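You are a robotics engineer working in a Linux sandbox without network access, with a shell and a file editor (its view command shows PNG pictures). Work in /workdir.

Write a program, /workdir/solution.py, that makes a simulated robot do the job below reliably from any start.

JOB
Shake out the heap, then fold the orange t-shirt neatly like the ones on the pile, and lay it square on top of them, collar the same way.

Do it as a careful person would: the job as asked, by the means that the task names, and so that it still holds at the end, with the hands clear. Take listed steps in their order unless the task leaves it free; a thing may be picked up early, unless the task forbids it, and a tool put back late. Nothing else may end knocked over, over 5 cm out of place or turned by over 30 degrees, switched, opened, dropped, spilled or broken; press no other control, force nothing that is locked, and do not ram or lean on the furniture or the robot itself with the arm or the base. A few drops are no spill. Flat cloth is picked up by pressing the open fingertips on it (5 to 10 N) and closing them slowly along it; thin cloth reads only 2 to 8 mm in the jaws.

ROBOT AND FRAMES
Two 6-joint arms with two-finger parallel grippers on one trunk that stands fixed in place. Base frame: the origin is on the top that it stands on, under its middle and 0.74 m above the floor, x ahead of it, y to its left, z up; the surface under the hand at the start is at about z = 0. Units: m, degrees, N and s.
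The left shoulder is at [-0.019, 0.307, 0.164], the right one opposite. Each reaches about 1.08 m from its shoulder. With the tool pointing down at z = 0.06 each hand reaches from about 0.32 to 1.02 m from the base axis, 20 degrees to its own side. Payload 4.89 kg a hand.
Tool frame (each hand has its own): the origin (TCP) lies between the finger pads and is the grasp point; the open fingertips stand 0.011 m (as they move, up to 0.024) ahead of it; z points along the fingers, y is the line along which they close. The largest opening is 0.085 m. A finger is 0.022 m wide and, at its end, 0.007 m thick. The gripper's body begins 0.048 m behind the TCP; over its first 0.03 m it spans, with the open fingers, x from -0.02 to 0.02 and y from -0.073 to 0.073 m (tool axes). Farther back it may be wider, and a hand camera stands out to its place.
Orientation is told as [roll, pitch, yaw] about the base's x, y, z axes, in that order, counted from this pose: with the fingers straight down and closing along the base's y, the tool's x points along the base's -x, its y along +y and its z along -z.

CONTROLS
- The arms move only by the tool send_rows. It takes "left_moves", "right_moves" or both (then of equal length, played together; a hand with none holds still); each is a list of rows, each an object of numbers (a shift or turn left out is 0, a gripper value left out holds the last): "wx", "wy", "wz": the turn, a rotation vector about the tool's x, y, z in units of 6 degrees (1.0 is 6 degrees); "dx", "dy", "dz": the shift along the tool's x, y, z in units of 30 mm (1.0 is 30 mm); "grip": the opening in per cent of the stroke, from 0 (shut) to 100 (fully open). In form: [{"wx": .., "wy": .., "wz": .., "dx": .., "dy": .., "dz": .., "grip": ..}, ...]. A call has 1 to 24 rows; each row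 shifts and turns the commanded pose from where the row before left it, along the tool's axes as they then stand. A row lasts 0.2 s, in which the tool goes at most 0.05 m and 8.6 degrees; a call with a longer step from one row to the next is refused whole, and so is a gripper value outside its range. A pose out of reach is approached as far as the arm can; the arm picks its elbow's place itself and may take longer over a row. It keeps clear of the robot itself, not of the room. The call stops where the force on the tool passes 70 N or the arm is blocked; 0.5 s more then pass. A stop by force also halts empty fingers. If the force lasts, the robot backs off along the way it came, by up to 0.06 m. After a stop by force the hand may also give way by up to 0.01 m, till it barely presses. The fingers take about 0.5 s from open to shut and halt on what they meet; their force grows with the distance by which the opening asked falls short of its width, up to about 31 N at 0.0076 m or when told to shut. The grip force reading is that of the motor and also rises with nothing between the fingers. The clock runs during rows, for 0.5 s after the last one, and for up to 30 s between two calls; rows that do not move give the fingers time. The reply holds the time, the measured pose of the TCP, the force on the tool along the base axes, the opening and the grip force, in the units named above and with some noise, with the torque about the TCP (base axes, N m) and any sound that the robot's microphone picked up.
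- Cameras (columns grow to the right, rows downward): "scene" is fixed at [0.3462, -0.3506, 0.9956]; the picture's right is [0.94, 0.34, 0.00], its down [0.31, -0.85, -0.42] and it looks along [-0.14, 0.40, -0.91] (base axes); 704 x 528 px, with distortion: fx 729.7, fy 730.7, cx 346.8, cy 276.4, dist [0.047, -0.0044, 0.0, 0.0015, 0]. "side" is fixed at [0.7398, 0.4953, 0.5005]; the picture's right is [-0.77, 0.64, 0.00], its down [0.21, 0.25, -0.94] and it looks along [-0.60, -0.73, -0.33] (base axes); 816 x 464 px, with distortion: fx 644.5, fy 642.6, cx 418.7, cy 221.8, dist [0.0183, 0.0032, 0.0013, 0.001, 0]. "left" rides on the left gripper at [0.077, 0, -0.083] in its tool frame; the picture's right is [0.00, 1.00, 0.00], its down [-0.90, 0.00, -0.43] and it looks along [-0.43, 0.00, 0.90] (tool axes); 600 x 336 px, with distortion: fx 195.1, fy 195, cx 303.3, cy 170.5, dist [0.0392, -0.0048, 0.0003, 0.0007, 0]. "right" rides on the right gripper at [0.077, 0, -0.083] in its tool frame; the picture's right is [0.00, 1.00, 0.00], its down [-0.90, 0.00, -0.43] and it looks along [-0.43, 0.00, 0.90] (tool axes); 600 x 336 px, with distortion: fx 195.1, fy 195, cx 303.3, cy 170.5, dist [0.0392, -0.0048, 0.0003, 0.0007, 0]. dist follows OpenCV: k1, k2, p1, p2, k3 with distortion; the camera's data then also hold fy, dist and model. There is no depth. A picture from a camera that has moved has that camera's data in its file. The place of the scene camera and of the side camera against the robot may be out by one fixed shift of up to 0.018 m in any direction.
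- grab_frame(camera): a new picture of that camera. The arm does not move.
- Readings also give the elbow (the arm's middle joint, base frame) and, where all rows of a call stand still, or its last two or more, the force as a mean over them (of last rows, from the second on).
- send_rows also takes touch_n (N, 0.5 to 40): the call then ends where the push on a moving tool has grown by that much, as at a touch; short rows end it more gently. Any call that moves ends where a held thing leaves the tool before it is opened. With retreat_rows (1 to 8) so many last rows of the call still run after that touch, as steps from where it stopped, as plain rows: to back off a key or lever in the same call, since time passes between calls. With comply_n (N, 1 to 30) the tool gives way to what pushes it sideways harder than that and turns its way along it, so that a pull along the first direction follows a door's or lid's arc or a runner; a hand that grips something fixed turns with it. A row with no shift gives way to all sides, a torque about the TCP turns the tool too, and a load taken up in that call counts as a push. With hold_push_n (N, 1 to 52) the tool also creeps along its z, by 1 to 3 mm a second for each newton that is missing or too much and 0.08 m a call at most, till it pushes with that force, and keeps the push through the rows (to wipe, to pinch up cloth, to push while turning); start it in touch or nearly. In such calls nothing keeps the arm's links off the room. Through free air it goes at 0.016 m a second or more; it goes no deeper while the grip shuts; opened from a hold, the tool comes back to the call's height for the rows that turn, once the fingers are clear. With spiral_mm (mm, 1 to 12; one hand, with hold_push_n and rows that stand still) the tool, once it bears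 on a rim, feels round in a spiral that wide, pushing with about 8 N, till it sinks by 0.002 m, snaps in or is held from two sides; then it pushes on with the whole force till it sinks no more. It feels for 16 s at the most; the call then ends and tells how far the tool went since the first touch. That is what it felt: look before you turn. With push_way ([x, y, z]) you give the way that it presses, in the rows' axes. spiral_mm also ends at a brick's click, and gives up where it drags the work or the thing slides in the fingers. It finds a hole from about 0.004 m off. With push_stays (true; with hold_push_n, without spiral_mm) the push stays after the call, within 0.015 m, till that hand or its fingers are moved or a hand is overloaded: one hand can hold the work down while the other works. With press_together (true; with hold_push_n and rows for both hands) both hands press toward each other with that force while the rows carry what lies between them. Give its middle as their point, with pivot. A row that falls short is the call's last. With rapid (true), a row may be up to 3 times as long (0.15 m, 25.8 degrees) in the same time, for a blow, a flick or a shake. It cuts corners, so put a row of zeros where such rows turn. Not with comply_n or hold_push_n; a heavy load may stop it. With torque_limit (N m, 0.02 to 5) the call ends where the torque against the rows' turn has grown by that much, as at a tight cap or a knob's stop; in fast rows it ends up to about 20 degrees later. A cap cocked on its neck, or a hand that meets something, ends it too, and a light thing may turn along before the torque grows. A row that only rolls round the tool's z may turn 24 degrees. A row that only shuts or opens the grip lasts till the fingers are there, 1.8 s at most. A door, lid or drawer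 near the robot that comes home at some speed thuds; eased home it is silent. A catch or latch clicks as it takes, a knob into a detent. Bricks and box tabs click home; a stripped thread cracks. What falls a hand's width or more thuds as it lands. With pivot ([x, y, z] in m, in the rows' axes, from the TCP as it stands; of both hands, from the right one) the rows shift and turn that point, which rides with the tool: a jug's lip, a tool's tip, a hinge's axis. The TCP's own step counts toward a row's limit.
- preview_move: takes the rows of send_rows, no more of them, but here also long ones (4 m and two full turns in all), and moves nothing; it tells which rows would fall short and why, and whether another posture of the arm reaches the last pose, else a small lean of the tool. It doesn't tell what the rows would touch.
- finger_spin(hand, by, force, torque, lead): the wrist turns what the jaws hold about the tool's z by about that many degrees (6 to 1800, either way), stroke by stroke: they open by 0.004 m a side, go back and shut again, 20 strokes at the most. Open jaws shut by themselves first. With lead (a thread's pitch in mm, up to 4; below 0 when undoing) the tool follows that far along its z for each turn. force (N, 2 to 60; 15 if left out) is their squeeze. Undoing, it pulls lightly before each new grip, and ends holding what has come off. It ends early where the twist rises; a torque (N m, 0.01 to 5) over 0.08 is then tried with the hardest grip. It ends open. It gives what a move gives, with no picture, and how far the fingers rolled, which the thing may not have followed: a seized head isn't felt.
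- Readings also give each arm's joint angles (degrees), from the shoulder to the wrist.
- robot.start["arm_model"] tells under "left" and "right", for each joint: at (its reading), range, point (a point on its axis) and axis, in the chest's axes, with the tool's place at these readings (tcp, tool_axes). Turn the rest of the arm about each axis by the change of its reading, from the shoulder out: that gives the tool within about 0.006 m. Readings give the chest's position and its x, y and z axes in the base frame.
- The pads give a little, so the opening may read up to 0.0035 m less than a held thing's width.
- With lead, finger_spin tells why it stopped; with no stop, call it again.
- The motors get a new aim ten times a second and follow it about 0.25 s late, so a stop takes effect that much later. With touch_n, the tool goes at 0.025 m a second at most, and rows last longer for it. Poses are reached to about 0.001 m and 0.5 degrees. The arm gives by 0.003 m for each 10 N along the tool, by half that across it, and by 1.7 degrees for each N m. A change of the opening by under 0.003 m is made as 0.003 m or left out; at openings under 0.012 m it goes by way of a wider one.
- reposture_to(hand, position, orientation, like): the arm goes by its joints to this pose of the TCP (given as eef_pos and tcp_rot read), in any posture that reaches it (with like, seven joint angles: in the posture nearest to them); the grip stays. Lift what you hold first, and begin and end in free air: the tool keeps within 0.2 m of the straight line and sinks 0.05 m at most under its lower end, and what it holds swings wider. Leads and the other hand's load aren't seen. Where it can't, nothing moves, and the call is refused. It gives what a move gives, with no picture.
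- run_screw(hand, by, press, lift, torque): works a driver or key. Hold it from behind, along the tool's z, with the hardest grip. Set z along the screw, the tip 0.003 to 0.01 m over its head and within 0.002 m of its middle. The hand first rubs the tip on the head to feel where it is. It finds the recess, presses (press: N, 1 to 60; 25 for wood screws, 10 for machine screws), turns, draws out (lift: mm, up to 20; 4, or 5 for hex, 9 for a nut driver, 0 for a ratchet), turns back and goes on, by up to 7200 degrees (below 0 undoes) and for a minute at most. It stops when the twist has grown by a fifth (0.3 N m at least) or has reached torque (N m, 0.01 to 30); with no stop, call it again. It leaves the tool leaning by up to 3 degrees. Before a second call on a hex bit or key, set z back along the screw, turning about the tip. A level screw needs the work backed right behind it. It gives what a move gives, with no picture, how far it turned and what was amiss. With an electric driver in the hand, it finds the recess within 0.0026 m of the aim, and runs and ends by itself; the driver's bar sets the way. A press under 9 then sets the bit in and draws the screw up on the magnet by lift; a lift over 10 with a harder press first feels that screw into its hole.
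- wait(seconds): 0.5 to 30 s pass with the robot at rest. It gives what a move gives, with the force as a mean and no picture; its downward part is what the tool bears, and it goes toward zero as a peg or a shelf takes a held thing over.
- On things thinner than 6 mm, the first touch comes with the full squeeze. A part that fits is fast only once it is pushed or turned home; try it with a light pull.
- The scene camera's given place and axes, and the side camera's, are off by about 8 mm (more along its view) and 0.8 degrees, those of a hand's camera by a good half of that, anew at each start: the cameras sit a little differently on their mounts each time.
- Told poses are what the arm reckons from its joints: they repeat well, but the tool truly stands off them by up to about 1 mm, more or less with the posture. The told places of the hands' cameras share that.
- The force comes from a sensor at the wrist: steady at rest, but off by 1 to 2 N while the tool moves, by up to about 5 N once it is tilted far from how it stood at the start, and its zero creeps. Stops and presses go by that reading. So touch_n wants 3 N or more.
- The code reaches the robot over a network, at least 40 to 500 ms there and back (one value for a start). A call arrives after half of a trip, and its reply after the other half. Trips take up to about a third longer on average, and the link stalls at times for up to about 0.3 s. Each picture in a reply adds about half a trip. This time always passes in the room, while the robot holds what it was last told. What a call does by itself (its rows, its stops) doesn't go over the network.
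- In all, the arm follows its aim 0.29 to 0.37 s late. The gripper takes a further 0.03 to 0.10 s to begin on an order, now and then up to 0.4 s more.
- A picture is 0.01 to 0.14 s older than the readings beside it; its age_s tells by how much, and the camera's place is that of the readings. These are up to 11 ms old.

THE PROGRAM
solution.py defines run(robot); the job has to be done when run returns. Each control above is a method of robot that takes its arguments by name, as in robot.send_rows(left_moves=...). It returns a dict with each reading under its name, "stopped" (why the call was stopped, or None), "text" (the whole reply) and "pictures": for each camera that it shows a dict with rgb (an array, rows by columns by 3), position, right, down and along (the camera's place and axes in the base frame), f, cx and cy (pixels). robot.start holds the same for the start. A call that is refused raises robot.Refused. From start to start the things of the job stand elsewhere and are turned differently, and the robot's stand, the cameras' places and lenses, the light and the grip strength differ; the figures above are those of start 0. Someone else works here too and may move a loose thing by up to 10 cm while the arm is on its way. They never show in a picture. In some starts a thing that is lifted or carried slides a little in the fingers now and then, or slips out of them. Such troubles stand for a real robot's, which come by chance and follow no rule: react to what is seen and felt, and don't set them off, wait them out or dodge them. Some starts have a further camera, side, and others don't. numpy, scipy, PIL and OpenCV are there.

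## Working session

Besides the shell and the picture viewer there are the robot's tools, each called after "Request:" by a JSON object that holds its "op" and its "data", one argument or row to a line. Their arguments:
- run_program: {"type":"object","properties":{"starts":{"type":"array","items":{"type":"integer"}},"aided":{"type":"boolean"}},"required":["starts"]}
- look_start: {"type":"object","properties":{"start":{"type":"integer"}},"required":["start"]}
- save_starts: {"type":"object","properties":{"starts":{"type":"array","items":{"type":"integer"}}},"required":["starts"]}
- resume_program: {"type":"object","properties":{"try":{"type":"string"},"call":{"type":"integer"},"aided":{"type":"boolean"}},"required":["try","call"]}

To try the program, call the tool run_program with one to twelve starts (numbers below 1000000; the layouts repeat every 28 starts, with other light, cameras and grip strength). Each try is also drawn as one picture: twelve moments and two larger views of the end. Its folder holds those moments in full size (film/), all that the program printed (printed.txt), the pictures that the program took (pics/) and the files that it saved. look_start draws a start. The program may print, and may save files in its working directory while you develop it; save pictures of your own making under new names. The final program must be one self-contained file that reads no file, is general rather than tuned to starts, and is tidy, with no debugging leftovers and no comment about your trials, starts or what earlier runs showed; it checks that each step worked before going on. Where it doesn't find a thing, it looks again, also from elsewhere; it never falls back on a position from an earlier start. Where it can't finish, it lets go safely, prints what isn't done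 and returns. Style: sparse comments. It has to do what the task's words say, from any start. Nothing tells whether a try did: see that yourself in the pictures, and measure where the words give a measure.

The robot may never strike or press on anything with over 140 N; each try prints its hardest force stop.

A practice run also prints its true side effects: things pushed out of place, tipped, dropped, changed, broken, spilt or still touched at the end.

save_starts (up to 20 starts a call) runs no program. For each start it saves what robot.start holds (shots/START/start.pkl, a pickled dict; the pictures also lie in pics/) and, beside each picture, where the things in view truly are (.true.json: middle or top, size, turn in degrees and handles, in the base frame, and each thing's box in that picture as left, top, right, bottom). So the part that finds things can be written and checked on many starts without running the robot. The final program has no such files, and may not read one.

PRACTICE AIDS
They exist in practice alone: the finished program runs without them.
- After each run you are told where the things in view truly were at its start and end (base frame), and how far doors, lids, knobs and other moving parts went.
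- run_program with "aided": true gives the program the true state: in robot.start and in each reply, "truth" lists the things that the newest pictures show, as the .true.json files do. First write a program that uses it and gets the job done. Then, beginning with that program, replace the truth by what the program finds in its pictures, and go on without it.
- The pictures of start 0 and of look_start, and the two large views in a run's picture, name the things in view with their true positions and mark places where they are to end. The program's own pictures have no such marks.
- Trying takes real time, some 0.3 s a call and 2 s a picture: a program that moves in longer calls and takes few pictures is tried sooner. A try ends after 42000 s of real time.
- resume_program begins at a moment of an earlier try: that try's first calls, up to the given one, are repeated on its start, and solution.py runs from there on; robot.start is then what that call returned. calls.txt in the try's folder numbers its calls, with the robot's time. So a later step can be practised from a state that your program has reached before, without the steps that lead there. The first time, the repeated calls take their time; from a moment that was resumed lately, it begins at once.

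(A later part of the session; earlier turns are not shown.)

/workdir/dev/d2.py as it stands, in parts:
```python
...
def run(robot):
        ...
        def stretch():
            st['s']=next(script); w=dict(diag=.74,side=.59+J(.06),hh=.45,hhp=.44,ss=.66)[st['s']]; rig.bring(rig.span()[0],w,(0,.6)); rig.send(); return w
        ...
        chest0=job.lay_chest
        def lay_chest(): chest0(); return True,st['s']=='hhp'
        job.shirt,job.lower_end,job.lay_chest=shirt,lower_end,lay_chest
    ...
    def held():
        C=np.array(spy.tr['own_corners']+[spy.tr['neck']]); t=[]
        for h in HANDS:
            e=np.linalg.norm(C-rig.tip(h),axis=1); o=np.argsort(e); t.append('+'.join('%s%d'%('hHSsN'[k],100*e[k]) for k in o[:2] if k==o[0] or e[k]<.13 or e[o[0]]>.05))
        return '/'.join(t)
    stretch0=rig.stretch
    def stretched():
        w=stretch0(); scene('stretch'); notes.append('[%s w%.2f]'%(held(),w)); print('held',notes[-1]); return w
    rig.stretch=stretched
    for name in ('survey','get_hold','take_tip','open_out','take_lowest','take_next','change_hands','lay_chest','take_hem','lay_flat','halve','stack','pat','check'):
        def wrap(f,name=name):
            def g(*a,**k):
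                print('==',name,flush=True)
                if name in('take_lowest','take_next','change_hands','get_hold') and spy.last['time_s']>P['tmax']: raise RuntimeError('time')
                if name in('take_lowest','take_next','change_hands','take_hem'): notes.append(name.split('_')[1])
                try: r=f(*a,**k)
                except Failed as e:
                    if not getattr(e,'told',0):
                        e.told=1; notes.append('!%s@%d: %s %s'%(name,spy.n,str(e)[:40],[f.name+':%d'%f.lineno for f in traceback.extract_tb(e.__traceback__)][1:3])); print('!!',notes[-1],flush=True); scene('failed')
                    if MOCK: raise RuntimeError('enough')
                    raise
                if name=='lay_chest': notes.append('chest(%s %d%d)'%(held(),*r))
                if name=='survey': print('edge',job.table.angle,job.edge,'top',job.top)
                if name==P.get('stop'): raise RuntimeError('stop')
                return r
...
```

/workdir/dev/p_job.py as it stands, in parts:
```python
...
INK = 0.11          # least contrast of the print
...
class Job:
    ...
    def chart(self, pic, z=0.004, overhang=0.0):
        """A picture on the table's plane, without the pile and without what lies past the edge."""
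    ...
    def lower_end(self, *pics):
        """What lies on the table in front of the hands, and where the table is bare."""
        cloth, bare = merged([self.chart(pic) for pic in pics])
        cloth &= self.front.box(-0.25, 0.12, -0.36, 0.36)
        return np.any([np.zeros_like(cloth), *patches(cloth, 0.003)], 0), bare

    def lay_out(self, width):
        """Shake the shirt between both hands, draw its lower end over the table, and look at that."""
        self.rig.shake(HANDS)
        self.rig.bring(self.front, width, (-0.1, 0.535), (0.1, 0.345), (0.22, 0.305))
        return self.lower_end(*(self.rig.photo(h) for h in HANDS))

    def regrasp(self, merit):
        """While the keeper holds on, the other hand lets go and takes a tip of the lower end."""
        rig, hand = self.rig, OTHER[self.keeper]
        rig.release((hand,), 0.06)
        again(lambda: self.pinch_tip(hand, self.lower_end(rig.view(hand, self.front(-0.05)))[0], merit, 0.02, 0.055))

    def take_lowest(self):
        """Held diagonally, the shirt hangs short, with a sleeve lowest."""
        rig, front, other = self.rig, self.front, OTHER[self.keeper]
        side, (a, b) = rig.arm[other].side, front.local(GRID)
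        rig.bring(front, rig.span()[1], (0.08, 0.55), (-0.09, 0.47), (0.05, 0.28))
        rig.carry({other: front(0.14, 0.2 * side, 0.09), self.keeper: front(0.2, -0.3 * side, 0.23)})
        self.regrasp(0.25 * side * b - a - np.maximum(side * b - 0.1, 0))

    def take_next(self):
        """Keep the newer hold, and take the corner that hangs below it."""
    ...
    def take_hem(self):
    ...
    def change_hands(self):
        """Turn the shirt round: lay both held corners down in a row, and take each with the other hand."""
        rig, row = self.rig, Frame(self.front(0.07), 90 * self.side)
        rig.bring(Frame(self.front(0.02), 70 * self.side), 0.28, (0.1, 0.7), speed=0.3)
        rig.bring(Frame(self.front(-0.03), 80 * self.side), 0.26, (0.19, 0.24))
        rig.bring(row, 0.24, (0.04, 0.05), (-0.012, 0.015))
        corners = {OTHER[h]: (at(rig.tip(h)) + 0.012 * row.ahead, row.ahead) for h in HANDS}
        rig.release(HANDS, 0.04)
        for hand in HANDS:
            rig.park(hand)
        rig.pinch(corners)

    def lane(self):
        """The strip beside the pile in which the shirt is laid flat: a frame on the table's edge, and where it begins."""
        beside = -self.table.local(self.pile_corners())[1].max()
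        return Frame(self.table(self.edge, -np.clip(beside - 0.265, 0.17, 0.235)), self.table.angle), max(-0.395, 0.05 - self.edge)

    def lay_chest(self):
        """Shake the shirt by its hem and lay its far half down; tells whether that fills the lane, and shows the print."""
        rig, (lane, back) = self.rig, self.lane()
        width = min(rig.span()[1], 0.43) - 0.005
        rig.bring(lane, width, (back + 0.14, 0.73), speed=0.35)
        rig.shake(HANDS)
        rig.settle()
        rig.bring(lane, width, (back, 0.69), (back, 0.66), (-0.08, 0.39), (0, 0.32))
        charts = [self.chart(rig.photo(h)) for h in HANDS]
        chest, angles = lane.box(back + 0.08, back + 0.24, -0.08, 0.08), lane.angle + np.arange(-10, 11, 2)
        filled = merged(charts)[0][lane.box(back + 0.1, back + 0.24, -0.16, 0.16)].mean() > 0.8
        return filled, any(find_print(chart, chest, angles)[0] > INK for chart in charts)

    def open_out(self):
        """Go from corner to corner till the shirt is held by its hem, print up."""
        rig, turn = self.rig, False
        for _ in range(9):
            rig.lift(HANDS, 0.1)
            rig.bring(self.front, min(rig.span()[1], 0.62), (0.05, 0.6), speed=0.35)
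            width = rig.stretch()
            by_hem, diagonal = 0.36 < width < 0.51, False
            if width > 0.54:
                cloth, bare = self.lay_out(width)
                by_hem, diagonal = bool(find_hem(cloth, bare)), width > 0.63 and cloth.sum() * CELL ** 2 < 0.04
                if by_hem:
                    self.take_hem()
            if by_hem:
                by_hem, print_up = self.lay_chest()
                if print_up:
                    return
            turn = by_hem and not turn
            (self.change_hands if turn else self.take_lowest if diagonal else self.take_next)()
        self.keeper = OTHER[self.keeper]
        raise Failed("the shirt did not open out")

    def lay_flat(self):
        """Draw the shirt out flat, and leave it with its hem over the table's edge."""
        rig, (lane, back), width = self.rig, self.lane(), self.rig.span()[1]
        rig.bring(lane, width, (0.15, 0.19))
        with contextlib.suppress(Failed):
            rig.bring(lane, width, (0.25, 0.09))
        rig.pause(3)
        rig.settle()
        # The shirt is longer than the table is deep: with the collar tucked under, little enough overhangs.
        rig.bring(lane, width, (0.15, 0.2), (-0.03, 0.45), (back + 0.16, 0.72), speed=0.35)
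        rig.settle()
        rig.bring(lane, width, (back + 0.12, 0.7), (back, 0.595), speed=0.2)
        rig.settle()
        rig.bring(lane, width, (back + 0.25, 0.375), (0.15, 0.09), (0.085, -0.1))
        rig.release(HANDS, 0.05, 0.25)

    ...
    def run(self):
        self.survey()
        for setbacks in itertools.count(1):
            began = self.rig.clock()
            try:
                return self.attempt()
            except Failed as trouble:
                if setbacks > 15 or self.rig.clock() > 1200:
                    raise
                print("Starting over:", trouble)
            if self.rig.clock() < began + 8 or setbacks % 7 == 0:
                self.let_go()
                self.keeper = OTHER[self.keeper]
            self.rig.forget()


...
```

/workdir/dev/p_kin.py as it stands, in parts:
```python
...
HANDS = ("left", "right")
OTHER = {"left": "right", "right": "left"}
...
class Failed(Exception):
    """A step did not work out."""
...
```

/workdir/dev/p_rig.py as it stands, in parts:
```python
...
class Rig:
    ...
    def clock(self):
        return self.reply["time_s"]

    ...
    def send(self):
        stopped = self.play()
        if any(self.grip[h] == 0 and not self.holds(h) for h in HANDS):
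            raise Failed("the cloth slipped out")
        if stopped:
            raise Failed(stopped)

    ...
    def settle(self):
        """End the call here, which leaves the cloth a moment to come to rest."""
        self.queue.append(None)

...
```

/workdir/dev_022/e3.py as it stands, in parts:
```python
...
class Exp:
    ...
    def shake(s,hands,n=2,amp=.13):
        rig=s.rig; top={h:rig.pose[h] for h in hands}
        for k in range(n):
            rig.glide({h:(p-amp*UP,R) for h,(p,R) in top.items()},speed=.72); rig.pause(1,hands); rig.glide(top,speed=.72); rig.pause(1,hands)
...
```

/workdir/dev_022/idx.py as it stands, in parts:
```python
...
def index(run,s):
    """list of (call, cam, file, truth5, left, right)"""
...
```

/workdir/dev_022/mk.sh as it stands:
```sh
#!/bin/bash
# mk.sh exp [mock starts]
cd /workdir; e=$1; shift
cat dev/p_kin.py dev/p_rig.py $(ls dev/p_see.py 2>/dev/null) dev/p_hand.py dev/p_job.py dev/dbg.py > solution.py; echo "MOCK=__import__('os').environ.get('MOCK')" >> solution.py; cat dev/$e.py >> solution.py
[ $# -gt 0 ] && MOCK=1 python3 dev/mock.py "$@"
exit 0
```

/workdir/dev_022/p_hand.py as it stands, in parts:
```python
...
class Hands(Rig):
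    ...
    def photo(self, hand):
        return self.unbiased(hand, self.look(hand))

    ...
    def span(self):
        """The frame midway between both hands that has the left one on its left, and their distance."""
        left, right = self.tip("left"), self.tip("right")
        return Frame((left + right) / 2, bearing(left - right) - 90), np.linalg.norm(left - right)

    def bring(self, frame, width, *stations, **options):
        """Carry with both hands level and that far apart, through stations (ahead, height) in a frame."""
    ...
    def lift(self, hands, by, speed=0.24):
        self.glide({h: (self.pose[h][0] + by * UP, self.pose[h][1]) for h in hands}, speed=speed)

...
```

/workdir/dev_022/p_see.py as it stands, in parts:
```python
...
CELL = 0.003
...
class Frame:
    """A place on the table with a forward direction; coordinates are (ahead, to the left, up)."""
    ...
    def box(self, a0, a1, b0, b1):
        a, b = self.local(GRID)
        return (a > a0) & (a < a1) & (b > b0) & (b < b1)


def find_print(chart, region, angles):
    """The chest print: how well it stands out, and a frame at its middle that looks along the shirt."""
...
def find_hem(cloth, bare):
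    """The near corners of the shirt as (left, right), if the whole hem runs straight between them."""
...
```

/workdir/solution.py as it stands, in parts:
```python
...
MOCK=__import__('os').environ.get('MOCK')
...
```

```bash
cd /workdir && ls runs | tail -20; for d in runs/023_*; do cat $d/printed.txt | head -3; done; cat dev/p_see.py; cat dev/sq.py dev/ch.py
```

```text
021_start2050
021_start2051
022_start2052
022_start2053
022_start2054
022_start2055
022_start2056
022_start2057
022_start2058
022_start2059
022_start2070
022_start2074
022_start2076
022_start2078
023_start1176
023_start1177
023_start1178
023_start1181
023_start1183
023_start1191
0 t=221 [h1/S1 w0.70] lowest [s0/S1 w0.62] hem chest(h2/H1 10) hands [H3/h2 w0.43] chest(H3/h1 00) next [H3/h20+s35 w0.38] chest(H3/h20+s32 00) RuntimeError('time')
1 t=231 [N2/s1 w0.39] chest(N1/s1 00) next [N7+S30/s1 w0.47] chest(N6+S29/s1 10) hands [s1/N6+S24 w0.44] chest(s1/N5+S24 10) next [s1/h1 w0.53] next [H0/h1 w0.46] chest(H0/h1 11) RuntimeError('stop')
2 t=212 [S1/s8+h19 w0.50] chest(S1/s8+h20 00) next [S1/h20+s25 w0.50] chest(S1/h20+s25 00) next !take_next@40: the cloth lies out of reach ['take_next:1155', 'regrasp:1131'] [S1/h20+s25 w0.51] chest(S1/h20+s26 00) next [S1/s18+h25 w0.55] RuntimeError('time')
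5 t=103 !take_tip@5: the cloth slipped out ['take_tip:1111', 'trail:1103'] [S0/s1 w0.72] hem chest(H1/h2 11) RuntimeError('stop')
7 t=230 [S1/s20+h22 w0.45] chest(S1/s20+h22 00) next [S1/s23+h25 w0.43] chest(S2/s23+h25 00) next [N8+s24/s22+h23 w0.28] next [N9+s25/s24+h29 w0.33] next [h10+H16/s23+N28 w0.26] next !take_next@68: the cloth lies out of reach ['take_next:1155', 'regrasp:1131'] [h12+H16/N11+S12 w0.57] RuntimeError('time')
15 t=226 [s22+h28/S2+H3 w0.40] chest(s22+h27/S2+H3 00) next [h22+N28/S2+H3 w0.34] next !take_next@37: the cloth lies out of reach ['take_next:1155', 'regrasp:1131'] [h22+N28/S0 w0.36] chest(h22+N27/S1 00) next !take_next@64: the cloth lies out of reach ['take_next:1155', 'regrasp:1131'] [h0/S0 w0.77] RuntimeError('time')


# -------------------------------------------------------------------- vision

BODY = 0.233    # half the width of the shirt's body
CELL = 0.003
GRID = np.stack(np.meshgrid(np.arange(-0.3, 1.1, CELL), np.arange(-0.9, 0.9, CELL), indexing="ij"), -1)


def sample(image, xy):
    """Interpolated values of a map at base-frame places."""
    index = (np.asarray(xy)[..., :2] - GRID[0, 0]) / CELL
    return ndimage.map_coordinates(np.asarray(image, np.float32), np.moveaxis(index, -1, 0), order=1)


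def disc(radius):
    n = 2 * int(round(radius / CELL)) + 1
    return cv2.getStructuringElement(cv2.MORPH_ELLIPSE, (n, n))


def morph(mask, operation, radius):
    return cv2.morphologyEx(mask.astype(np.uint8), operation, disc(radius)) > 0


def smooth(image, sigma, weight=None):
    if weight is None:
        return cv2.GaussianBlur(image.astype(np.float32), (0, 0), sigma / CELL)
    return smooth(image * weight, sigma) / (smooth(weight, sigma) + 1e-4)


def patches(mask, least=0.004):
    """Connected parts of a map that cover at least that area, largest first."""
    labels, _ = ndimage.label(mask)
    sizes = np.bincount(labels.ravel())[1:] * CELL ** 2
    return [labels == k + 1 for k in np.argsort(-sizes) if sizes[k] >= least]


def project(pic, points):
    """Pixels of base-frame points, and their depth."""
    d = points - np.asarray(pic["position"])
    depth = d @ np.asarray(pic["along"])
    x, y = (d @ np.asarray(pic[k]) / np.maximum(depth, 1e-3) for k in ("right", "down"))
    k1, k2, p1, p2, k3 = pic.get("dist", np.zeros(5))
    r2 = np.minimum(x * x + y * y, 4.0)
    gain = 1 + r2 * (k1 + r2 * (k2 + r2 * k3))
    u = (x * gain + 2 * p1 * x * y + p2 * (r2 + 2 * x * x)) * pic["f"] + pic["cx"]
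    v = (y * gain + 2 * p2 * x * y + p1 * (r2 + 2 * y * y)) * pic.get("fy", pic["f"]) + pic["cy"]
    bad = (depth < 0.01) | (r2 >= 4)
    return np.where(bad, -9, u).astype(np.float32), np.where(bad, -9, v).astype(np.float32), depth


def shadow(pic, bodies):
    """The pixels that these capsules cover."""
    mask = np.zeros(pic["rgb"].shape[:2], np.uint8)
    for body in bodies:
        points = np.linspace(body[:3], body[3:6], 30)
        for u, v, depth, point in zip(*project(pic, points), points):
            if u != -9:
                slant = np.linalg.norm(point - pic["position"]) / depth
                cv2.circle(mask, (int(u), int(v)), int(min(pic["f"] * (body[6] + 0.006) * slant / depth, 300)), 1, -1)
    return mask > 0


class Chart:
    """A picture laid onto the level plane at height z: what is cloth, and what is seen at all."""

    def __init__(self, pic, z=0.004):
        rgb = pic["rgb"].astype(np.float32)
        light = rgb.mean(2)
        pale = (np.abs(rgb[..., 0] - rgb[..., 2]) < 0.25 * light) & (light > 60)
        if pale.any():
            pale &= light >= np.median(light[pale])
        rgb *= 180 / (np.median(rgb[pale], 0) if pale.sum() > 500 else 180)
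        rgb = np.dstack([rgb, ~shadow(pic, pic.get("bodies", []))]).astype(np.float32)
        u, v, _ = project(pic, np.dstack([GRID, np.full(GRID.shape[:2], z)]))
        red, green, blue, free = np.moveaxis(cv2.remap(rgb, u, v, cv2.INTER_LINEAR), -1, 0)
        self.red, self.blue, self.light = red, blue, (red + green + blue) / 3
        warm = (red - blue) / (red + blue + 40)
        self.cloth = morph((warm > 0.25) & (red > 60), cv2.MORPH_OPEN, 0.003)
        self.cloth = morph(self.cloth, cv2.MORPH_CLOSE, 0.006)
        dark = morph((self.light < 85) & (warm < 0.15), cv2.MORPH_OPEN, 0.006)
        self.seen = (free > 0.99) & ~morph(dark, cv2.MORPH_DILATE, 0.009)
        self.bare = self.seen & ~self.cloth


def table_edge(charts, inside):
    """The table's edge beyond the given places: how well it stands out, its outward direction and its distance."""
    near = (np.linalg.norm(GRID, axis=2) < 0.85) & (GRID[..., 0] > 0.05)
    views = []
    for chart in charts:
        clear = morph(chart.bare, cv2.MORPH_ERODE, 0.015)[near]
        tones = np.log(chart.light + 10), 1.5 * np.log((chart.red + 10) / (chart.blue + 10))
        views.append((clear, [np.dstack(np.gradient(smooth(tone, 0.005)))[near] * clear[:, None] for tone in tones]))
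    places, distances, best = GRID[near], np.arange(300) * CELL, (0.0, None, None)
    for angle in range(-80, 81):
        normal = heading(angle)[:2]
        bins = np.clip((places @ normal / CELL).round().astype(int), 0, None)

        def total(values):
            return ndimage.gaussian_filter1d(np.bincount(bins, values, 300), 1.5)

        steps = [np.hypot(*(total(np.clip(slope @ normal, -0.01, 0.01)) for slope in slopes)) / (total(clear) + 30)
                 for clear, slopes in views]
        score = np.sort(steps, 0)[-2] + 0.2 * np.mean(steps, 0)
        score *= (distances > max((inside @ normal).max(), 0.3)) & (distances < 0.75)
        best = max(best, (score.max(), heading(angle), distances[score.argmax()]), key=lambda b: b[0])
    return best


class Frame:
    """A place on the table with a forward direction; coordinates are (ahead, to the left, up)."""

    def __init__(self, origin, degrees, side=1):
        self.origin, self.angle = at(origin), degrees
        self.ahead, self.left = heading(degrees), side * heading(degrees + 90)

    def __call__(self, a=0.0, b=0.0, z=0.0):
        return self.origin + np.multiply.outer(a, self.ahead) + np.multiply.outer(b, self.left) + z * UP

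    def local(self, xy):
        d = np.asarray(xy)[..., :2] - self.origin[:2]
        return d @ self.ahead[:2], d @ self.left[:2]

    def box(self, a0, a1, b0, b1):
        a, b = self.local(GRID)
        return (a > a0) & (a < a1) & (b > b0) & (b < b1)


def find_print(chart, region, angles):
    """The chest print: how well it stands out, and a frame at its middle that looks along the shirt."""
    cloth = morph(chart.cloth & chart.seen, cv2.MORPH_ERODE, 0.009)
    tint = np.log((chart.blue + 12) / (chart.red + 12))
    ink = np.clip(tint - smooth(tint, 0.035, cloth * 1.0), -0.1, 0.3) * cloth
    window = np.stack(np.mgrid[-36:37, -36:37], -1) * CELL
    found = []
    for angle in angles:
        a, b = Frame((0, 0), angle).local(window)
        band = np.clip((0.015 - np.abs(a)) / CELL, 0, 1)
        rim = ((np.abs(a) < 0.036) & (np.abs(b) < 0.1) & ((np.abs(a) > 0.018) | (np.abs(b) > 0.078))) * 1.0
        thirds = [band * (np.abs(b - middle) < 0.024) for middle in (-0.048, 0, 0.048)]
        parts = [cv2.filter2D(ink.astype(np.float32), -1, k / k.sum()) for k in thirds + [rim]]
        score = (np.mean(parts[:3], 0) + np.min(parts[:3], 0)) / 2 - parts[3]
        index = np.unravel_index(np.where(region, score, -1).argmax(), score.shape)
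        peak = np.maximum(score - 0.8 * score[index], 0) * (np.abs(GRID - GRID[index]).max(2) < 0.03) + 1e-12
        found.append((score[index], np.tensordot(peak, GRID, 2) / peak.sum()))
    scores = np.array([score for score, _ in found])
    weights = np.maximum(scores - scores.max() + 0.015, 0)
    return scores.max(), Frame(found[scores.argmax()][1], np.average(angles, weights=weights))


def fit_folded(cloth, bare, patch):
    """Fit a folded shirt's outline: misfit, a frame in its middle that looks to the collar, length, width."""
    inside = ndimage.distance_transform_edt(~bare) - ndimage.distance_transform_edt(bare)
    near = smooth(inside * CELL, 0.003)
    known = morph(cloth, cv2.MORPH_DILATE, 0.006) | bare
    hidden = morph(~known, cv2.MORPH_DILATE, 0.009)

    def residuals(x):
        a, b = x[3] / 2, x[4] / 2
        half = np.array([(-a, 0), (-a, b), (a - 0.028, b), (a, 0.073), (a - 0.02, 0.03), (a - 0.02, 0)])
        line = np.vstack([np.linspace(p, q, n, endpoint=False) for p, q, n in zip(half, half[1:], (10, 22, 7, 5, 2))])
        points = Frame(x[:2], x[2] * 300)(*np.vstack([line, line * [1, -1]]).T)
        return np.append(sample(near, points) * (1 - sample(hidden, points)), [x[3] - 0.35, x[4] - 0.28] * np.array(0.3))

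    middle, _, angle = cv2.minAreaRect(GRID[patch].astype(np.float32))
    fits = [optimize.least_squares(residuals, [*middle, (angle + turn) / 300, 0.35, 0.28], loss="soft_l1", f_scale=0.004,
                                   x_scale=0.01, max_nfev=25) for turn in (0, 90, 180, 270)]
    fits.sort(key=lambda f: f.cost)
    x = fits[0].x
    return np.abs(fits[0].fun).mean(), Frame(x[:2], (x[2] * 300 + 180) % 360 - 180), x[3], x[4]


def merged(charts):
    """Cloth that no view contradicts, and table that some view shows bare."""
    bare = np.any([chart.bare for chart in charts], 0)
    return np.any([chart.cloth for chart in charts], 0) & ~bare, bare


def extreme(patch, merit):
    """The tip of a patch where a map is highest, and the way it points."""
    tip = GRID[patch & (merit > merit[patch].max() - 0.006)]
    tip = tip[np.linalg.norm(tip - GRID[patch][merit[patch].argmax()], axis=1) < 0.04].mean(0)
    behind = GRID[patch & (np.linalg.norm(GRID - tip, axis=2) < 0.05)].mean(0)
    return at(tip), unit(at(tip - behind))


def find_hem(cloth, bare):
    """The near corners of the shirt as (left, right), if the whole hem runs straight between them."""
    if not cloth.any():
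        return None
    left, right = (extreme(cloth, side * GRID[..., 1] - GRID[..., 0])[0] for side in (1, -1))
    hem, half = Frame((left + right) / 2, bearing(left - right) - 90), np.linalg.norm(left - right) / 2
    if 0.208 < half < 0.26 and abs(hem.angle) < 18 and hem.local(GRID[cloth])[0].min() > -0.045:
        if bare[hem.box(0.015, 0.07, -half, half)].mean() < 0.12:
            return left, right
    return None


def border(chart, starts, way, length):
    """How far from each start the cloth ends on bare table; NaN where that is not seen."""
    steps = np.arange(0, length, 0.001)
    points = starts[:, None] + steps[:, None] * way
    cloth, seen = sample(smooth(chart.cloth, 0.002), points) > 0.5, sample(chart.seen, points) > 0.5
    first = (~cloth).argmax(1)
    good = (first > 0) & seen[np.arange(len(first)), np.minimum(first + 5, len(steps) - 1)]
    return np.where(good, steps[first], np.nan)


def centred(chart, frame, along):
    """Move a frame sideways to the middle between the shirt's side edges, as far as they are seen."""
    errors = []
    for side in (1, -1):
        excess = 0.15 + border(chart, frame(along, np.full_like(along, 0.15 * side)), side * frame.left, 0.15) - BODY
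        excess = excess[np.abs(excess) < 0.04]
        if len(excess) > 3:
            errors.append(side * np.median(excess))
    return Frame(frame(0, np.mean(errors or [0])), frame.angle)


def line_fit(x, y):
    """Offset and slope of the straight line that most points lie on, or None."""
    x, y = x[np.isfinite(y)], y[np.isfinite(y)]
    if len(x) < 6:
        return None
    slope, offset = stats.siegelslopes(y, x)
    return offset, slope
import sys
from t8 import *
# sq.py run start [from to]: every picture of a d2 run in order; hand pictures as top views round the middle
def load(run,s):
    M=pickle.load(open(f'runs/{run}_start{s}/meta.pkl','rb'))
    return M,[dict(m,rgb=cv2.imdecode(m['jpg'],1)[...,::-1].copy()) for m in M['meta']]
def top(p,n=150,r=.003):
    f=Frame((.36,0),0); a,b=np.meshgrid(np.arange(n*3//4,-n*3//4,-1)*r,np.arange(n,-n,-1)*r,indexing='ij')
    u,v=project(p,f(a,b,.004)); im=cv2.remap(p['rgb'],u.astype('f4'),v.astype('f4'),cv2.INTER_CUBIC)
    for k,c in zip('hHSsN',p['truth']['own_corners']+[p['truth']['neck']]):
        x,y=f.local(c); q=int(n-y/r),int(n*3//4-x/r); col=(0,255,0) if c[2]<.04 else (0,0,255); cv2.circle(im,q,2,col,-1); cv2.putText(im,k,(q[0]+3,q[1]),0,.45,col,1)
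    return im
if __name__=='__main__':
    ims=[]
    for s in sys.argv[2].split(','):
        M,ps=load(sys.argv[1],s); lo,hi=map(int,sys.argv[3:5]) if len(sys.argv)>3 else (0,999)
        for p in ps:
            if not lo<=p['call']<=hi: continue
            tag=[w for w in p['who'] if w in('take_heap','take_tip','take_next','take_lowest','take_hem','lay_out','lay_chest','stretch','lay','failed','change_hands')]
            if tag and tag[0] in('lay_out','lay_chest') and p['cam']=='right': continue
            im=cv2.resize(p['rgb'],(300,225),interpolation=cv2.INTER_AREA) if p['cam']=='scene' else top(p)
            cv2.putText(im,'%s %d %s %s'%(s[2:],p['call'],p['cam'][0],tag[0] if tag else ''),(3,12),0,.45,(255,0,0),1); ims.append(im)
    save('v/a.jpg',tile(ims,6))
import sys,re; sys.path.insert(0,'dev')
from sq import *
exec(open('dev/p_hand.py').read()+open('dev/p_job.py').read(),G); Job=G['Job']
def job(run,s):
    M,ps=load(run,s); j=Job.__new__(Job); o,a,j.size,j.top=M['pile']; j.pile=Frame(o,a)
    ang,j.edge=map(float,re.search(r'edge (\S+) (\S+) top',open(f'runs/{run}_start{s}/log.txt').read()).groups())
    j.side=1 if ang>0 else -1; j.table=Frame((0,0),ang,j.side); j.middle=j.table(j.edge-.245,-.235); j.front=Frame(j.middle,0); return j,ps
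if __name__=='__main__':
  for d in sorted(glob.glob(f'runs/{sys.argv[1]}_start*')):
    s=d.split('start')[1]; j,ps=job(sys.argv[1],s); lane,back=j.lane()
    q=[p for p in ps if 'lay_chest' in p['who']]
    for a,b in zip(q[::2],q[1::2]):
        o=[]
        for p in (a,b):
            c,m=find_print(j.chart(p),lane.box(back+.08,back+.26,-.08,.08),lane.angle+np.arange(-10,11,2)); o.append('%.3f @%.3f %.3f'%(c,lane.local(m.origin)[0]-back,lane.local(m.origin)[1]))
        print(s,a['call'],'chest',*o,'open',a['truth']['lies_open'])
    q=[p for p in ps if 'lay_out' in p['who']]
    for a,b in zip(q[::2],q[1::2]):
        cloth,bare=j.lower_end(a,b); print(s,a['call'],'lay area %.3f'%(cloth.sum()*CELL**2),bool(find_hem(cloth,bare)))
```

```bash
cd /workdir && python3 - <<'EOF'
p='dev/p_job.py'; s=open(p).read()
old=s[s.index("    def lay_chest(self):"):s.index("    def lay_flat(self):")]
new='''    def lay_chest(self):
        """Shake the shirt by its hem and lay its far half down; tells whether the print shows."""
        rig, (lane, back) = self.rig, self.lane()
        width = min(rig.span()[1], 0.43) - 0.005
        rig.bring(lane, width, (back + 0.14, 0.73), speed=0.35)
        rig.shake(HANDS)
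        rig.settle()
        rig.bring(lane, width, (back, 0.69), (back, 0.66), (-0.08, 0.39), (0, 0.32))
        chest, angles = lane.box(back + 0.05, back + 0.24, -0.09, 0.09), lane.angle + np.arange(-12, 13, 2)
        return any(find_print(self.chart(rig.photo(h)), chest, angles)[0] > INK for h in (self.near, OTHER[self.near]))

    def open_out(self):
        """Go from corner to corner till the shirt is held by its hem, print up."""
        rig, turn = self.rig, False
        for count in range(7):
            width, cloth, bare = self.lay_out()
            wide, hem_shows = cloth.sum() * CELL ** 2 > 0.04, width > 0.54 and find_hem(cloth, bare)
            if hem_shows:
                self.take_hem()
            by_hem = hem_shows or wide and 0.36 < width < 0.51
            if by_hem and self.lay_chest():
                return
            turn = by_hem and not turn
            if turn:
                self.change_hands()
            elif wide:
                self.take_next()
            elif width > 0.63 and count == 0:
                self.take_lowest()
            else:
                break
        rig.bring(self.front, min(rig.span()[1], 0.4), (0.08, 0.42))
        rig.send()
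        self.keeper = OTHER[self.keeper]
        raise Failed("the shirt did not open out")

'''
s=s.replace(old,new)
old=s[s.index("    def lay_out(self, width):"):s.index("    def regrasp(self")]
new='''    def lay_out(self):
        """Stretch and shake the shirt, and draw its lower end over the table; gives its width and how that end lies."""
        rig = self.rig
        rig.lift(HANDS, 0.1)
        rig.bring(self.front, min(rig.span()[1], 0.62), (0.05, 0.6), speed=0.35)
        width = rig.stretch()
        rig.shake(HANDS)
        rig.bring(self.front, width, (-0.1, 0.535), (0.1, 0.345), (0.22, 0.305))
        return width, *self.lower_end(*(rig.photo(h) for h in HANDS))

'''
s=s.replace(old,new)
open(p,'w').write(s)
EOF
python3 dev/sq.py 023 1176,1177
```

```text
(no output)
```

View /workdir/v/a.jpg

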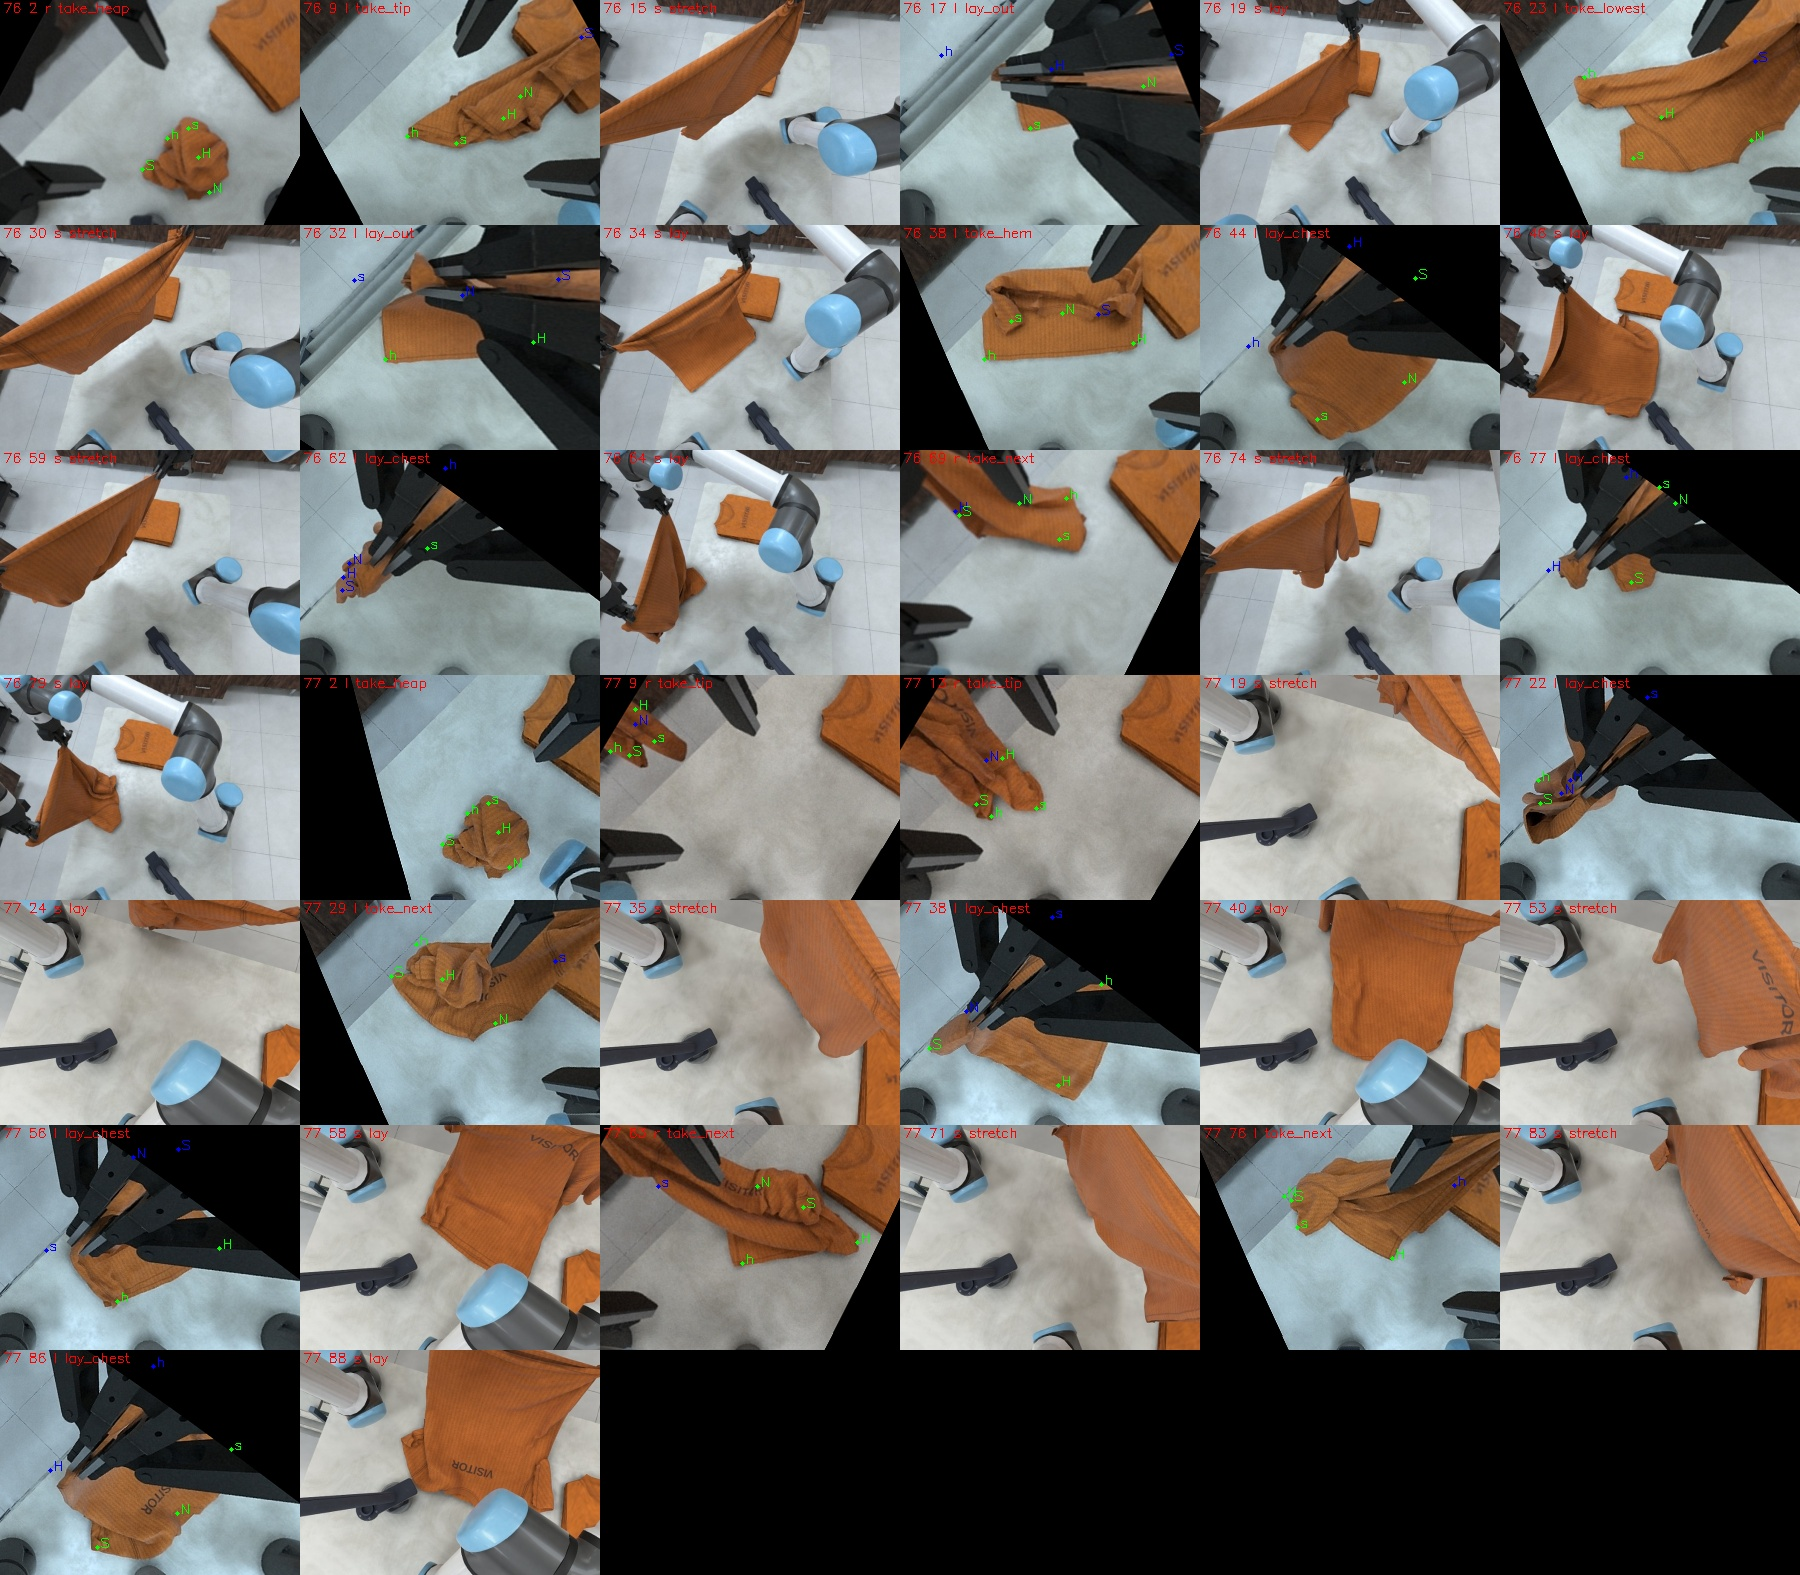

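```bash
cd /workdir && python3 - <<'EOF'
p='dev/p_job.py'; s=open(p).read()
s=s.replace("elif width > 0.63 and count == 0:","elif width > 0.63:")
s=s.replace('''        rig.send()
        self.keeper = OTHER[self.keeper]
        raise Failed("the shirt did not open out")''','''        rig.send()
        # The trail's end is a surer corner than the hold before it or a tip taken after it.
        self.keeper = self.keeper if count else OTHER[self.keeper]
        raise Failed("the shirt did not open out")''')
old=s[s.index("        rig, row = self.rig, Frame(self.front(0.07), 90 * self.side)"):s.index("        corners = {OTHER[h]")]
new='''        rig, row = self.rig, Frame(self.front(0.07), 90 * self.side)
        rig.bring(Frame(self.front(0.02), 70 * self.side), 0.28, (0.15, 0.72), speed=0.3)
        rig.bring(Frame(self.front(-0.07), 80 * self.side), 0.22, (0.23, 0.72), (0.23, 0.27))
        rig.bring(row, 0.24, (0.04, 0.05), (-0.012, 0.015))
'''
s=s.replace(old,new)
s=s.replace("self.rig.clock() > 1200","self.rig.clock() > 1000")
open(p,'w').write(s)
p='dev/d2.py'; s=open(p).read()
s=s.replace("def lay_chest(): chest0(); return True,st['s']=='hhp'","def lay_chest(): chest0(); return st['s']=='hhp'")
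s=s.replace("notes.append('chest(%s %d%d)'%(held(),*r))","notes.append('chest(%s %d)'%(held(),r))\n                if name=='lay_out' and not MOCK: notes.append('a%.3f'%(r[1].sum()*CELL**2))")
s=s.replace("'open_out','take_lowest'","'open_out','lay_out','take_lowest'")
open(p,'w').write(s)
EOF
dev/mk.sh d2; for L in 0 4; do (STOP=open_out FAULT=quiet MOCK=1 python3 dev/mock.py $L | tail -1) & done; wait;  for L in 2 15; do (STOP=open_out FAULT=quiet MOCK=1 python3 dev/mock.py $L | tail -1) & done; wait
```

```text
0 t=272 lowest next next hands next next hem hands !open_out@105: the shirt did not open out ['open_out:1231'] RuntimeError('enough')
4 t=274 lowest next next hands next next hem hands !open_out@105: the shirt did not open out ['open_out:1231'] RuntimeError('enough')
15 t=275 lowest next next hands next next hem hands !open_out@105: the shirt did not open out ['open_out:1231'] RuntimeError('enough')
2 t=275 lowest next next hands next next hem hands !open_out@105: the shirt did not open out ['open_out:1231'] RuntimeError('enough')
```

```bash
cd /workdir && python3 - <<'EOF'
p='dev/p_job.py'; s=open(p).read()
s=s.replace("for count in range(7):","for count in range(8):")
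open(p,'w').write(s)
p='dev/d2.py'; s=open(p).read()
i=s.index("VAR={0:"); j=s.index("FAULT=")
s=s[:i]+"VAR={0:dict(hand='right',stop=None),4:dict(hand='right'),2:dict(way=0,hand='right'),15:dict(way=40),7:dict(way=330,hand='right'),9:dict(way=170),10:dict(way=250,hand='right')}\nP=dict(tmax=260,stop='open_out')\n"+s[j:]
open(p,'w').write(s)
EOF
dev/mk.sh d2; for L in 0 4; do (HAND=right FAULT=quiet MOCK=2 python3 dev/mock.py $L | tail -1) & done; wait;  for L in 9 10; do (FAULT=quiet MOCK=3 python3 dev/mock.py $L | tail -1) & done; wait
```

```text
4 t=381 lowest next next hands next next hem hands ok
0 t=385 lowest next next hands next next hem hands ok
9 t=385 lowest next next hands next next hem hands ok
10 t=386 lowest next next hands next next hem hands ok
```

Request:
{"op": "run_program", "data": {
  "starts": [1204,1208,1206,1219,1211,1213,1214],
  "aided": true
}}

```text
start 1204: the program ran to its end; ended at 312 s after 106 calls; force stops 0; side effects: none; picture: runs/024_start1204/film.png
truly, at the start (base frame, m): orange t-shirt middle [0.22, -0.123, 0.044], its own corners (two of the hem, then the upper outer ends) [[0.28, -0.051, 0.004], [0.225, -0.144, 0.002], [0.188, 0.022, 0.012], [0.311, -0.116, 0.001]], the middle of its top edge [0.12, -0.178, 0.005], 12% lying open; folded orange t-shirt middle [0.578, -0.368, 0.029], turned -49.0 degrees; folded orange t-shirt middle [0.583, -0.366, 0.009], turned -52.0 degrees
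truly, at the end (base frame, m): orange t-shirt middle [0.569, -0.373, 0.05], its own corners (two of the hem, then the upper outer ends) [[0.638, -0.245, 0.041], [0.67, -0.3, 0.04], [0.562, -0.297, 0.04], [0.624, -0.363, 0.048]], the middle of its top edge [0.723, -0.254, 0.041], 30% lying open; folded orange t-shirt middle [0.578, -0.368, 0.029], turned -49.0 degrees; folded orange t-shirt middle [0.583, -0.366, 0.009], turned -52.0 degrees
0 t=309 [h1/S1 w0.71] a0.007 lowest [s1/S1 w0.63] a0.059 hem chest(h2/H1 0) hands [H2/h0 w0.47] a0.089 chest(H2/h0 1) !stack@87: the fingers did not catch the cloth ['stack:1345', 'pinch:883'] ok

start 1208: the program ran to its end; ended at 162 s after 58 calls; force stops 0; side effects: visitor tee is still touched; picture: runs/024_start1208/film.png
truly, at the start (base frame, m): orange t-shirt middle [0.194, 0.149, 0.044], its own corners (two of the hem, then the upper outer ends) [[0.122, 0.21, 0.004], [0.215, 0.155, 0.002], [0.048, 0.117, 0.012], [0.187, 0.24, 0.001]], the middle of its top edge [0.249, 0.049, 0.005], 12% lying open; folded orange t-shirt middle [0.441, 0.491, 0.029], turned 67.0 degrees; folded orange t-shirt middle [0.442, 0.491, 0.009], turned 64.0 degrees
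truly, at the end (base frame, m): orange t-shirt middle [0.377, -0.076, 0.091], its own corners (two of the hem, then the upper outer ends) [[0.294, -0.341, 0.318], [0.626, -0.034, 0.302], [0.463, 0.226, 0.026], [0.151, -0.193, 0.001]], the middle of its top edge [0.196, 0.089, 0.002], 53% lying open
4 t=160 [s1/S1 w0.67] a0.052 hem chest(h2/H2 0) hands [H2/h3 w0.41] a0.093 chest(H2/h3 1) RuntimeError('stop')

start 1206: the program ran to its end; ended at 307 s after 115 calls; force stops 0; side effects: visitor tee is still touched; picture: runs/024_start1206/film.png
truly, at the start (base frame, m): orange t-shirt middle [0.22, -0.052, 0.044], its own corners (two of the hem, then the upper outer ends) [[0.28, 0.02, 0.004], [0.225, -0.073, 0.002], [0.188, 0.093, 0.012], [0.311, -0.046, 0.001]], the middle of its top edge [0.12, -0.108, 0.005], 12% lying open; folded orange t-shirt middle [0.589, -0.248, 0.029], turned -30.0 degrees; folded orange t-shirt middle [0.585, -0.243, 0.009], turned -32.0 degrees
truly, at the end (base frame, m): orange t-shirt middle [0.422, 0.032, 0.209], its own corners (two of the hem, then the upper outer ends) [[0.498, -0.237, 0.047], [0.425, -0.182, 0.415], [0.445, 0.119, 0.341], [0.3, 0.148, 0.001]], the middle of its top edge [0.44, 0.286, 0.236], 19% lying open; folded orange t-shirt middle [0.589, -0.248, 0.029], turned -30.0 degrees
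2 t=306 [H0/s22+h30 w0.45] a0.018 !open_out@19: the shirt did not open out ['open_out:1231'] [H0/s2 w0.78] a0.022 lowest [H0/S12+N20 w0.56] a0.070 next [s6+N27/S13+N17 w0.43] a0.076 chest(s7+N27/S14+N17 0) hands [S12+N16/s6+N27 w0.43] a0.080 chest(S12+N16/s5+N27 0) next [S12+N18/H0 w0.55] a0.038 !open_out@112: the shirt did not open out ['open_out:1231'] RuntimeError('time')

start 1219: the program ran to its end; ended at 204 s after 80 calls; force stops 0; side effects: visitor tee is still touched; picture: runs/024_start1219/film.png
truly, at the start (base frame, m): orange t-shirt middle [0.22, -0.052, 0.044], its own corners (two of the hem, then the upper outer ends) [[0.28, 0.02, 0.004], [0.225, -0.073, 0.002], [0.188, 0.093, 0.012], [0.311, -0.046, 0.001]], the middle of its top edge [0.12, -0.108, 0.005], 12% lying open; folded orange t-shirt middle [0.573, -0.236, 0.029], turned -52.0 degrees; folded orange t-shirt middle [0.576, -0.233, 0.009], turned -55.0 degrees
truly, at the end (base frame, m): orange t-shirt middle [0.378, 0.148, 0.091], its own corners (two of the hem, then the upper outer ends) [[0.637, 0.072, 0.317], [0.313, 0.393, 0.319], [0.158, 0.263, 0.001], [0.471, -0.104, 0.001]], the middle of its top edge [0.197, -0.027, 0.002], 54% lying open
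15 t=201 [s21+h28/S2 w0.49] a0.000 !open_out@26: the shirt did not open out ['open_out:1231'] [s3/S1 w0.73] a0.050 hem chest(h1/H2 0) hands [H1/h1 w0.47] a0.090 chest(H1/h1 1) RuntimeError('stop')

start 1211: the program ran to its end; ended at 207 s after 74 calls; force stops 0; side effects: visitor tee is still touched; picture: runs/024_start1211/film.png
truly, at the start (base frame, m): orange t-shirt middle [0.22, -0.123, 0.044], its own corners (two of the hem, then the upper outer ends) [[0.28, -0.051, 0.004], [0.225, -0.144, 0.002], [0.188, 0.022, 0.012], [0.311, -0.116, 0.001]], the middle of its top edge [0.12, -0.178, 0.005], 12% lying open; folded orange t-shirt middle [0.61, -0.35, 0.029], turned -43.0 degrees; folded orange t-shirt middle [0.61, -0.343, 0.009], turned -46.0 degrees
truly, at the end (base frame, m): orange t-shirt middle [0.4, 0.065, 0.094], its own corners (two of the hem, then the upper outer ends) [[0.662, 0.005, 0.303], [0.331, 0.307, 0.307], [0.196, 0.168, 0.001], [0.465, -0.214, 0.016]], the middle of its top edge [0.224, -0.105, 0.002], 53% lying open
7 t=205 !take_tip@5: the cloth slipped out ['take_tip:1111', 'trail:1103'] [h0/S1 w0.69] a0.018 lowest [s0/S1 w0.62] a0.058 hem chest(h3/H2 0) hands [H1/h3 w0.43] a0.092 chest(H1/h3 1) RuntimeError('stop')

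start 1213: the program ran to its end; ended at 260 s after 95 calls; force stops 0; side effects: visitor tee is still touched; picture: runs/024_start1213/film.png
truly, at the start (base frame, m): orange t-shirt middle [0.22, -0.123, 0.044], its own corners (two of the hem, then the upper outer ends) [[0.28, -0.051, 0.004], [0.225, -0.144, 0.002], [0.188, 0.022, 0.012], [0.311, -0.116, 0.001]], the middle of its top edge [0.12, -0.178, 0.005], 12% lying open; folded orange t-shirt middle [0.601, -0.354, 0.029], turned -48.0 degrees; folded orange t-shirt middle [0.606, -0.351, 0.009], turned -51.0 degrees
truly, at the end (base frame, m): orange t-shirt middle [0.411, 0.056, 0.094], its own corners (two of the hem, then the upper outer ends) [[0.636, 0.003, 0.332], [0.322, 0.319, 0.321], [0.133, 0.135, 0.001], [0.539, -0.131, 0.001]], the middle of its top edge [0.26, -0.143, 0.002], 54% lying open
9 t=257 [h16+s20/S2 w0.56] a0.000 !open_out@26: the shirt did not open out ['open_out:1231'] [h0/S2 w0.78] a0.003 lowest [s5+N29/S2 w0.66] a0.074 hem chest(h0/H1 0) hands [H2/h1 w0.44] a0.100 chest(H2/h1 1) RuntimeError('stop')

start 1214: the program ran to its end; ended at 250 s after 88 calls; force stops 0; side effects: visitor tee is still touched; picture: runs/024_start1214/film.png
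truly, at the start (base frame, m): orange t-shirt middle [0.22, -0.052, 0.044], its own corners (two of the hem, then the upper outer ends) [[0.28, 0.02, 0.004], [0.225, -0.073, 0.002], [0.188, 0.093, 0.012], [0.311, -0.046, 0.001]], the middle of its top edge [0.12, -0.108, 0.005], 12% lying open; folded orange t-shirt middle [0.55, -0.34, 0.029], turned -47.0 degrees; folded orange t-shirt middle [0.552, -0.336, 0.009], turned -49.0 degrees
truly, at the end (base frame, m): orange t-shirt middle [0.428, 0.127, 0.097], its own corners (two of the hem, then the upper outer ends) [[0.686, 0.043, 0.29], [0.363, 0.339, 0.313], [0.231, 0.246, 0.001], [0.506, -0.112, 0.001]], the middle of its top edge [0.233, -0.015, 0.002], 50% lying open
10 t=246 [s0/H28+S32 w0.46] a0.000 !open_out@19: the shirt did not open out ['open_out:1231'] [s0/H0 w0.77] a0.006 lowest [s0/S4 w0.63] a0.071 hem chest(h2/H0 0) hands [H0/h4 w0.42] a0.096 chest(H0/h4 1) RuntimeError('stop')
```

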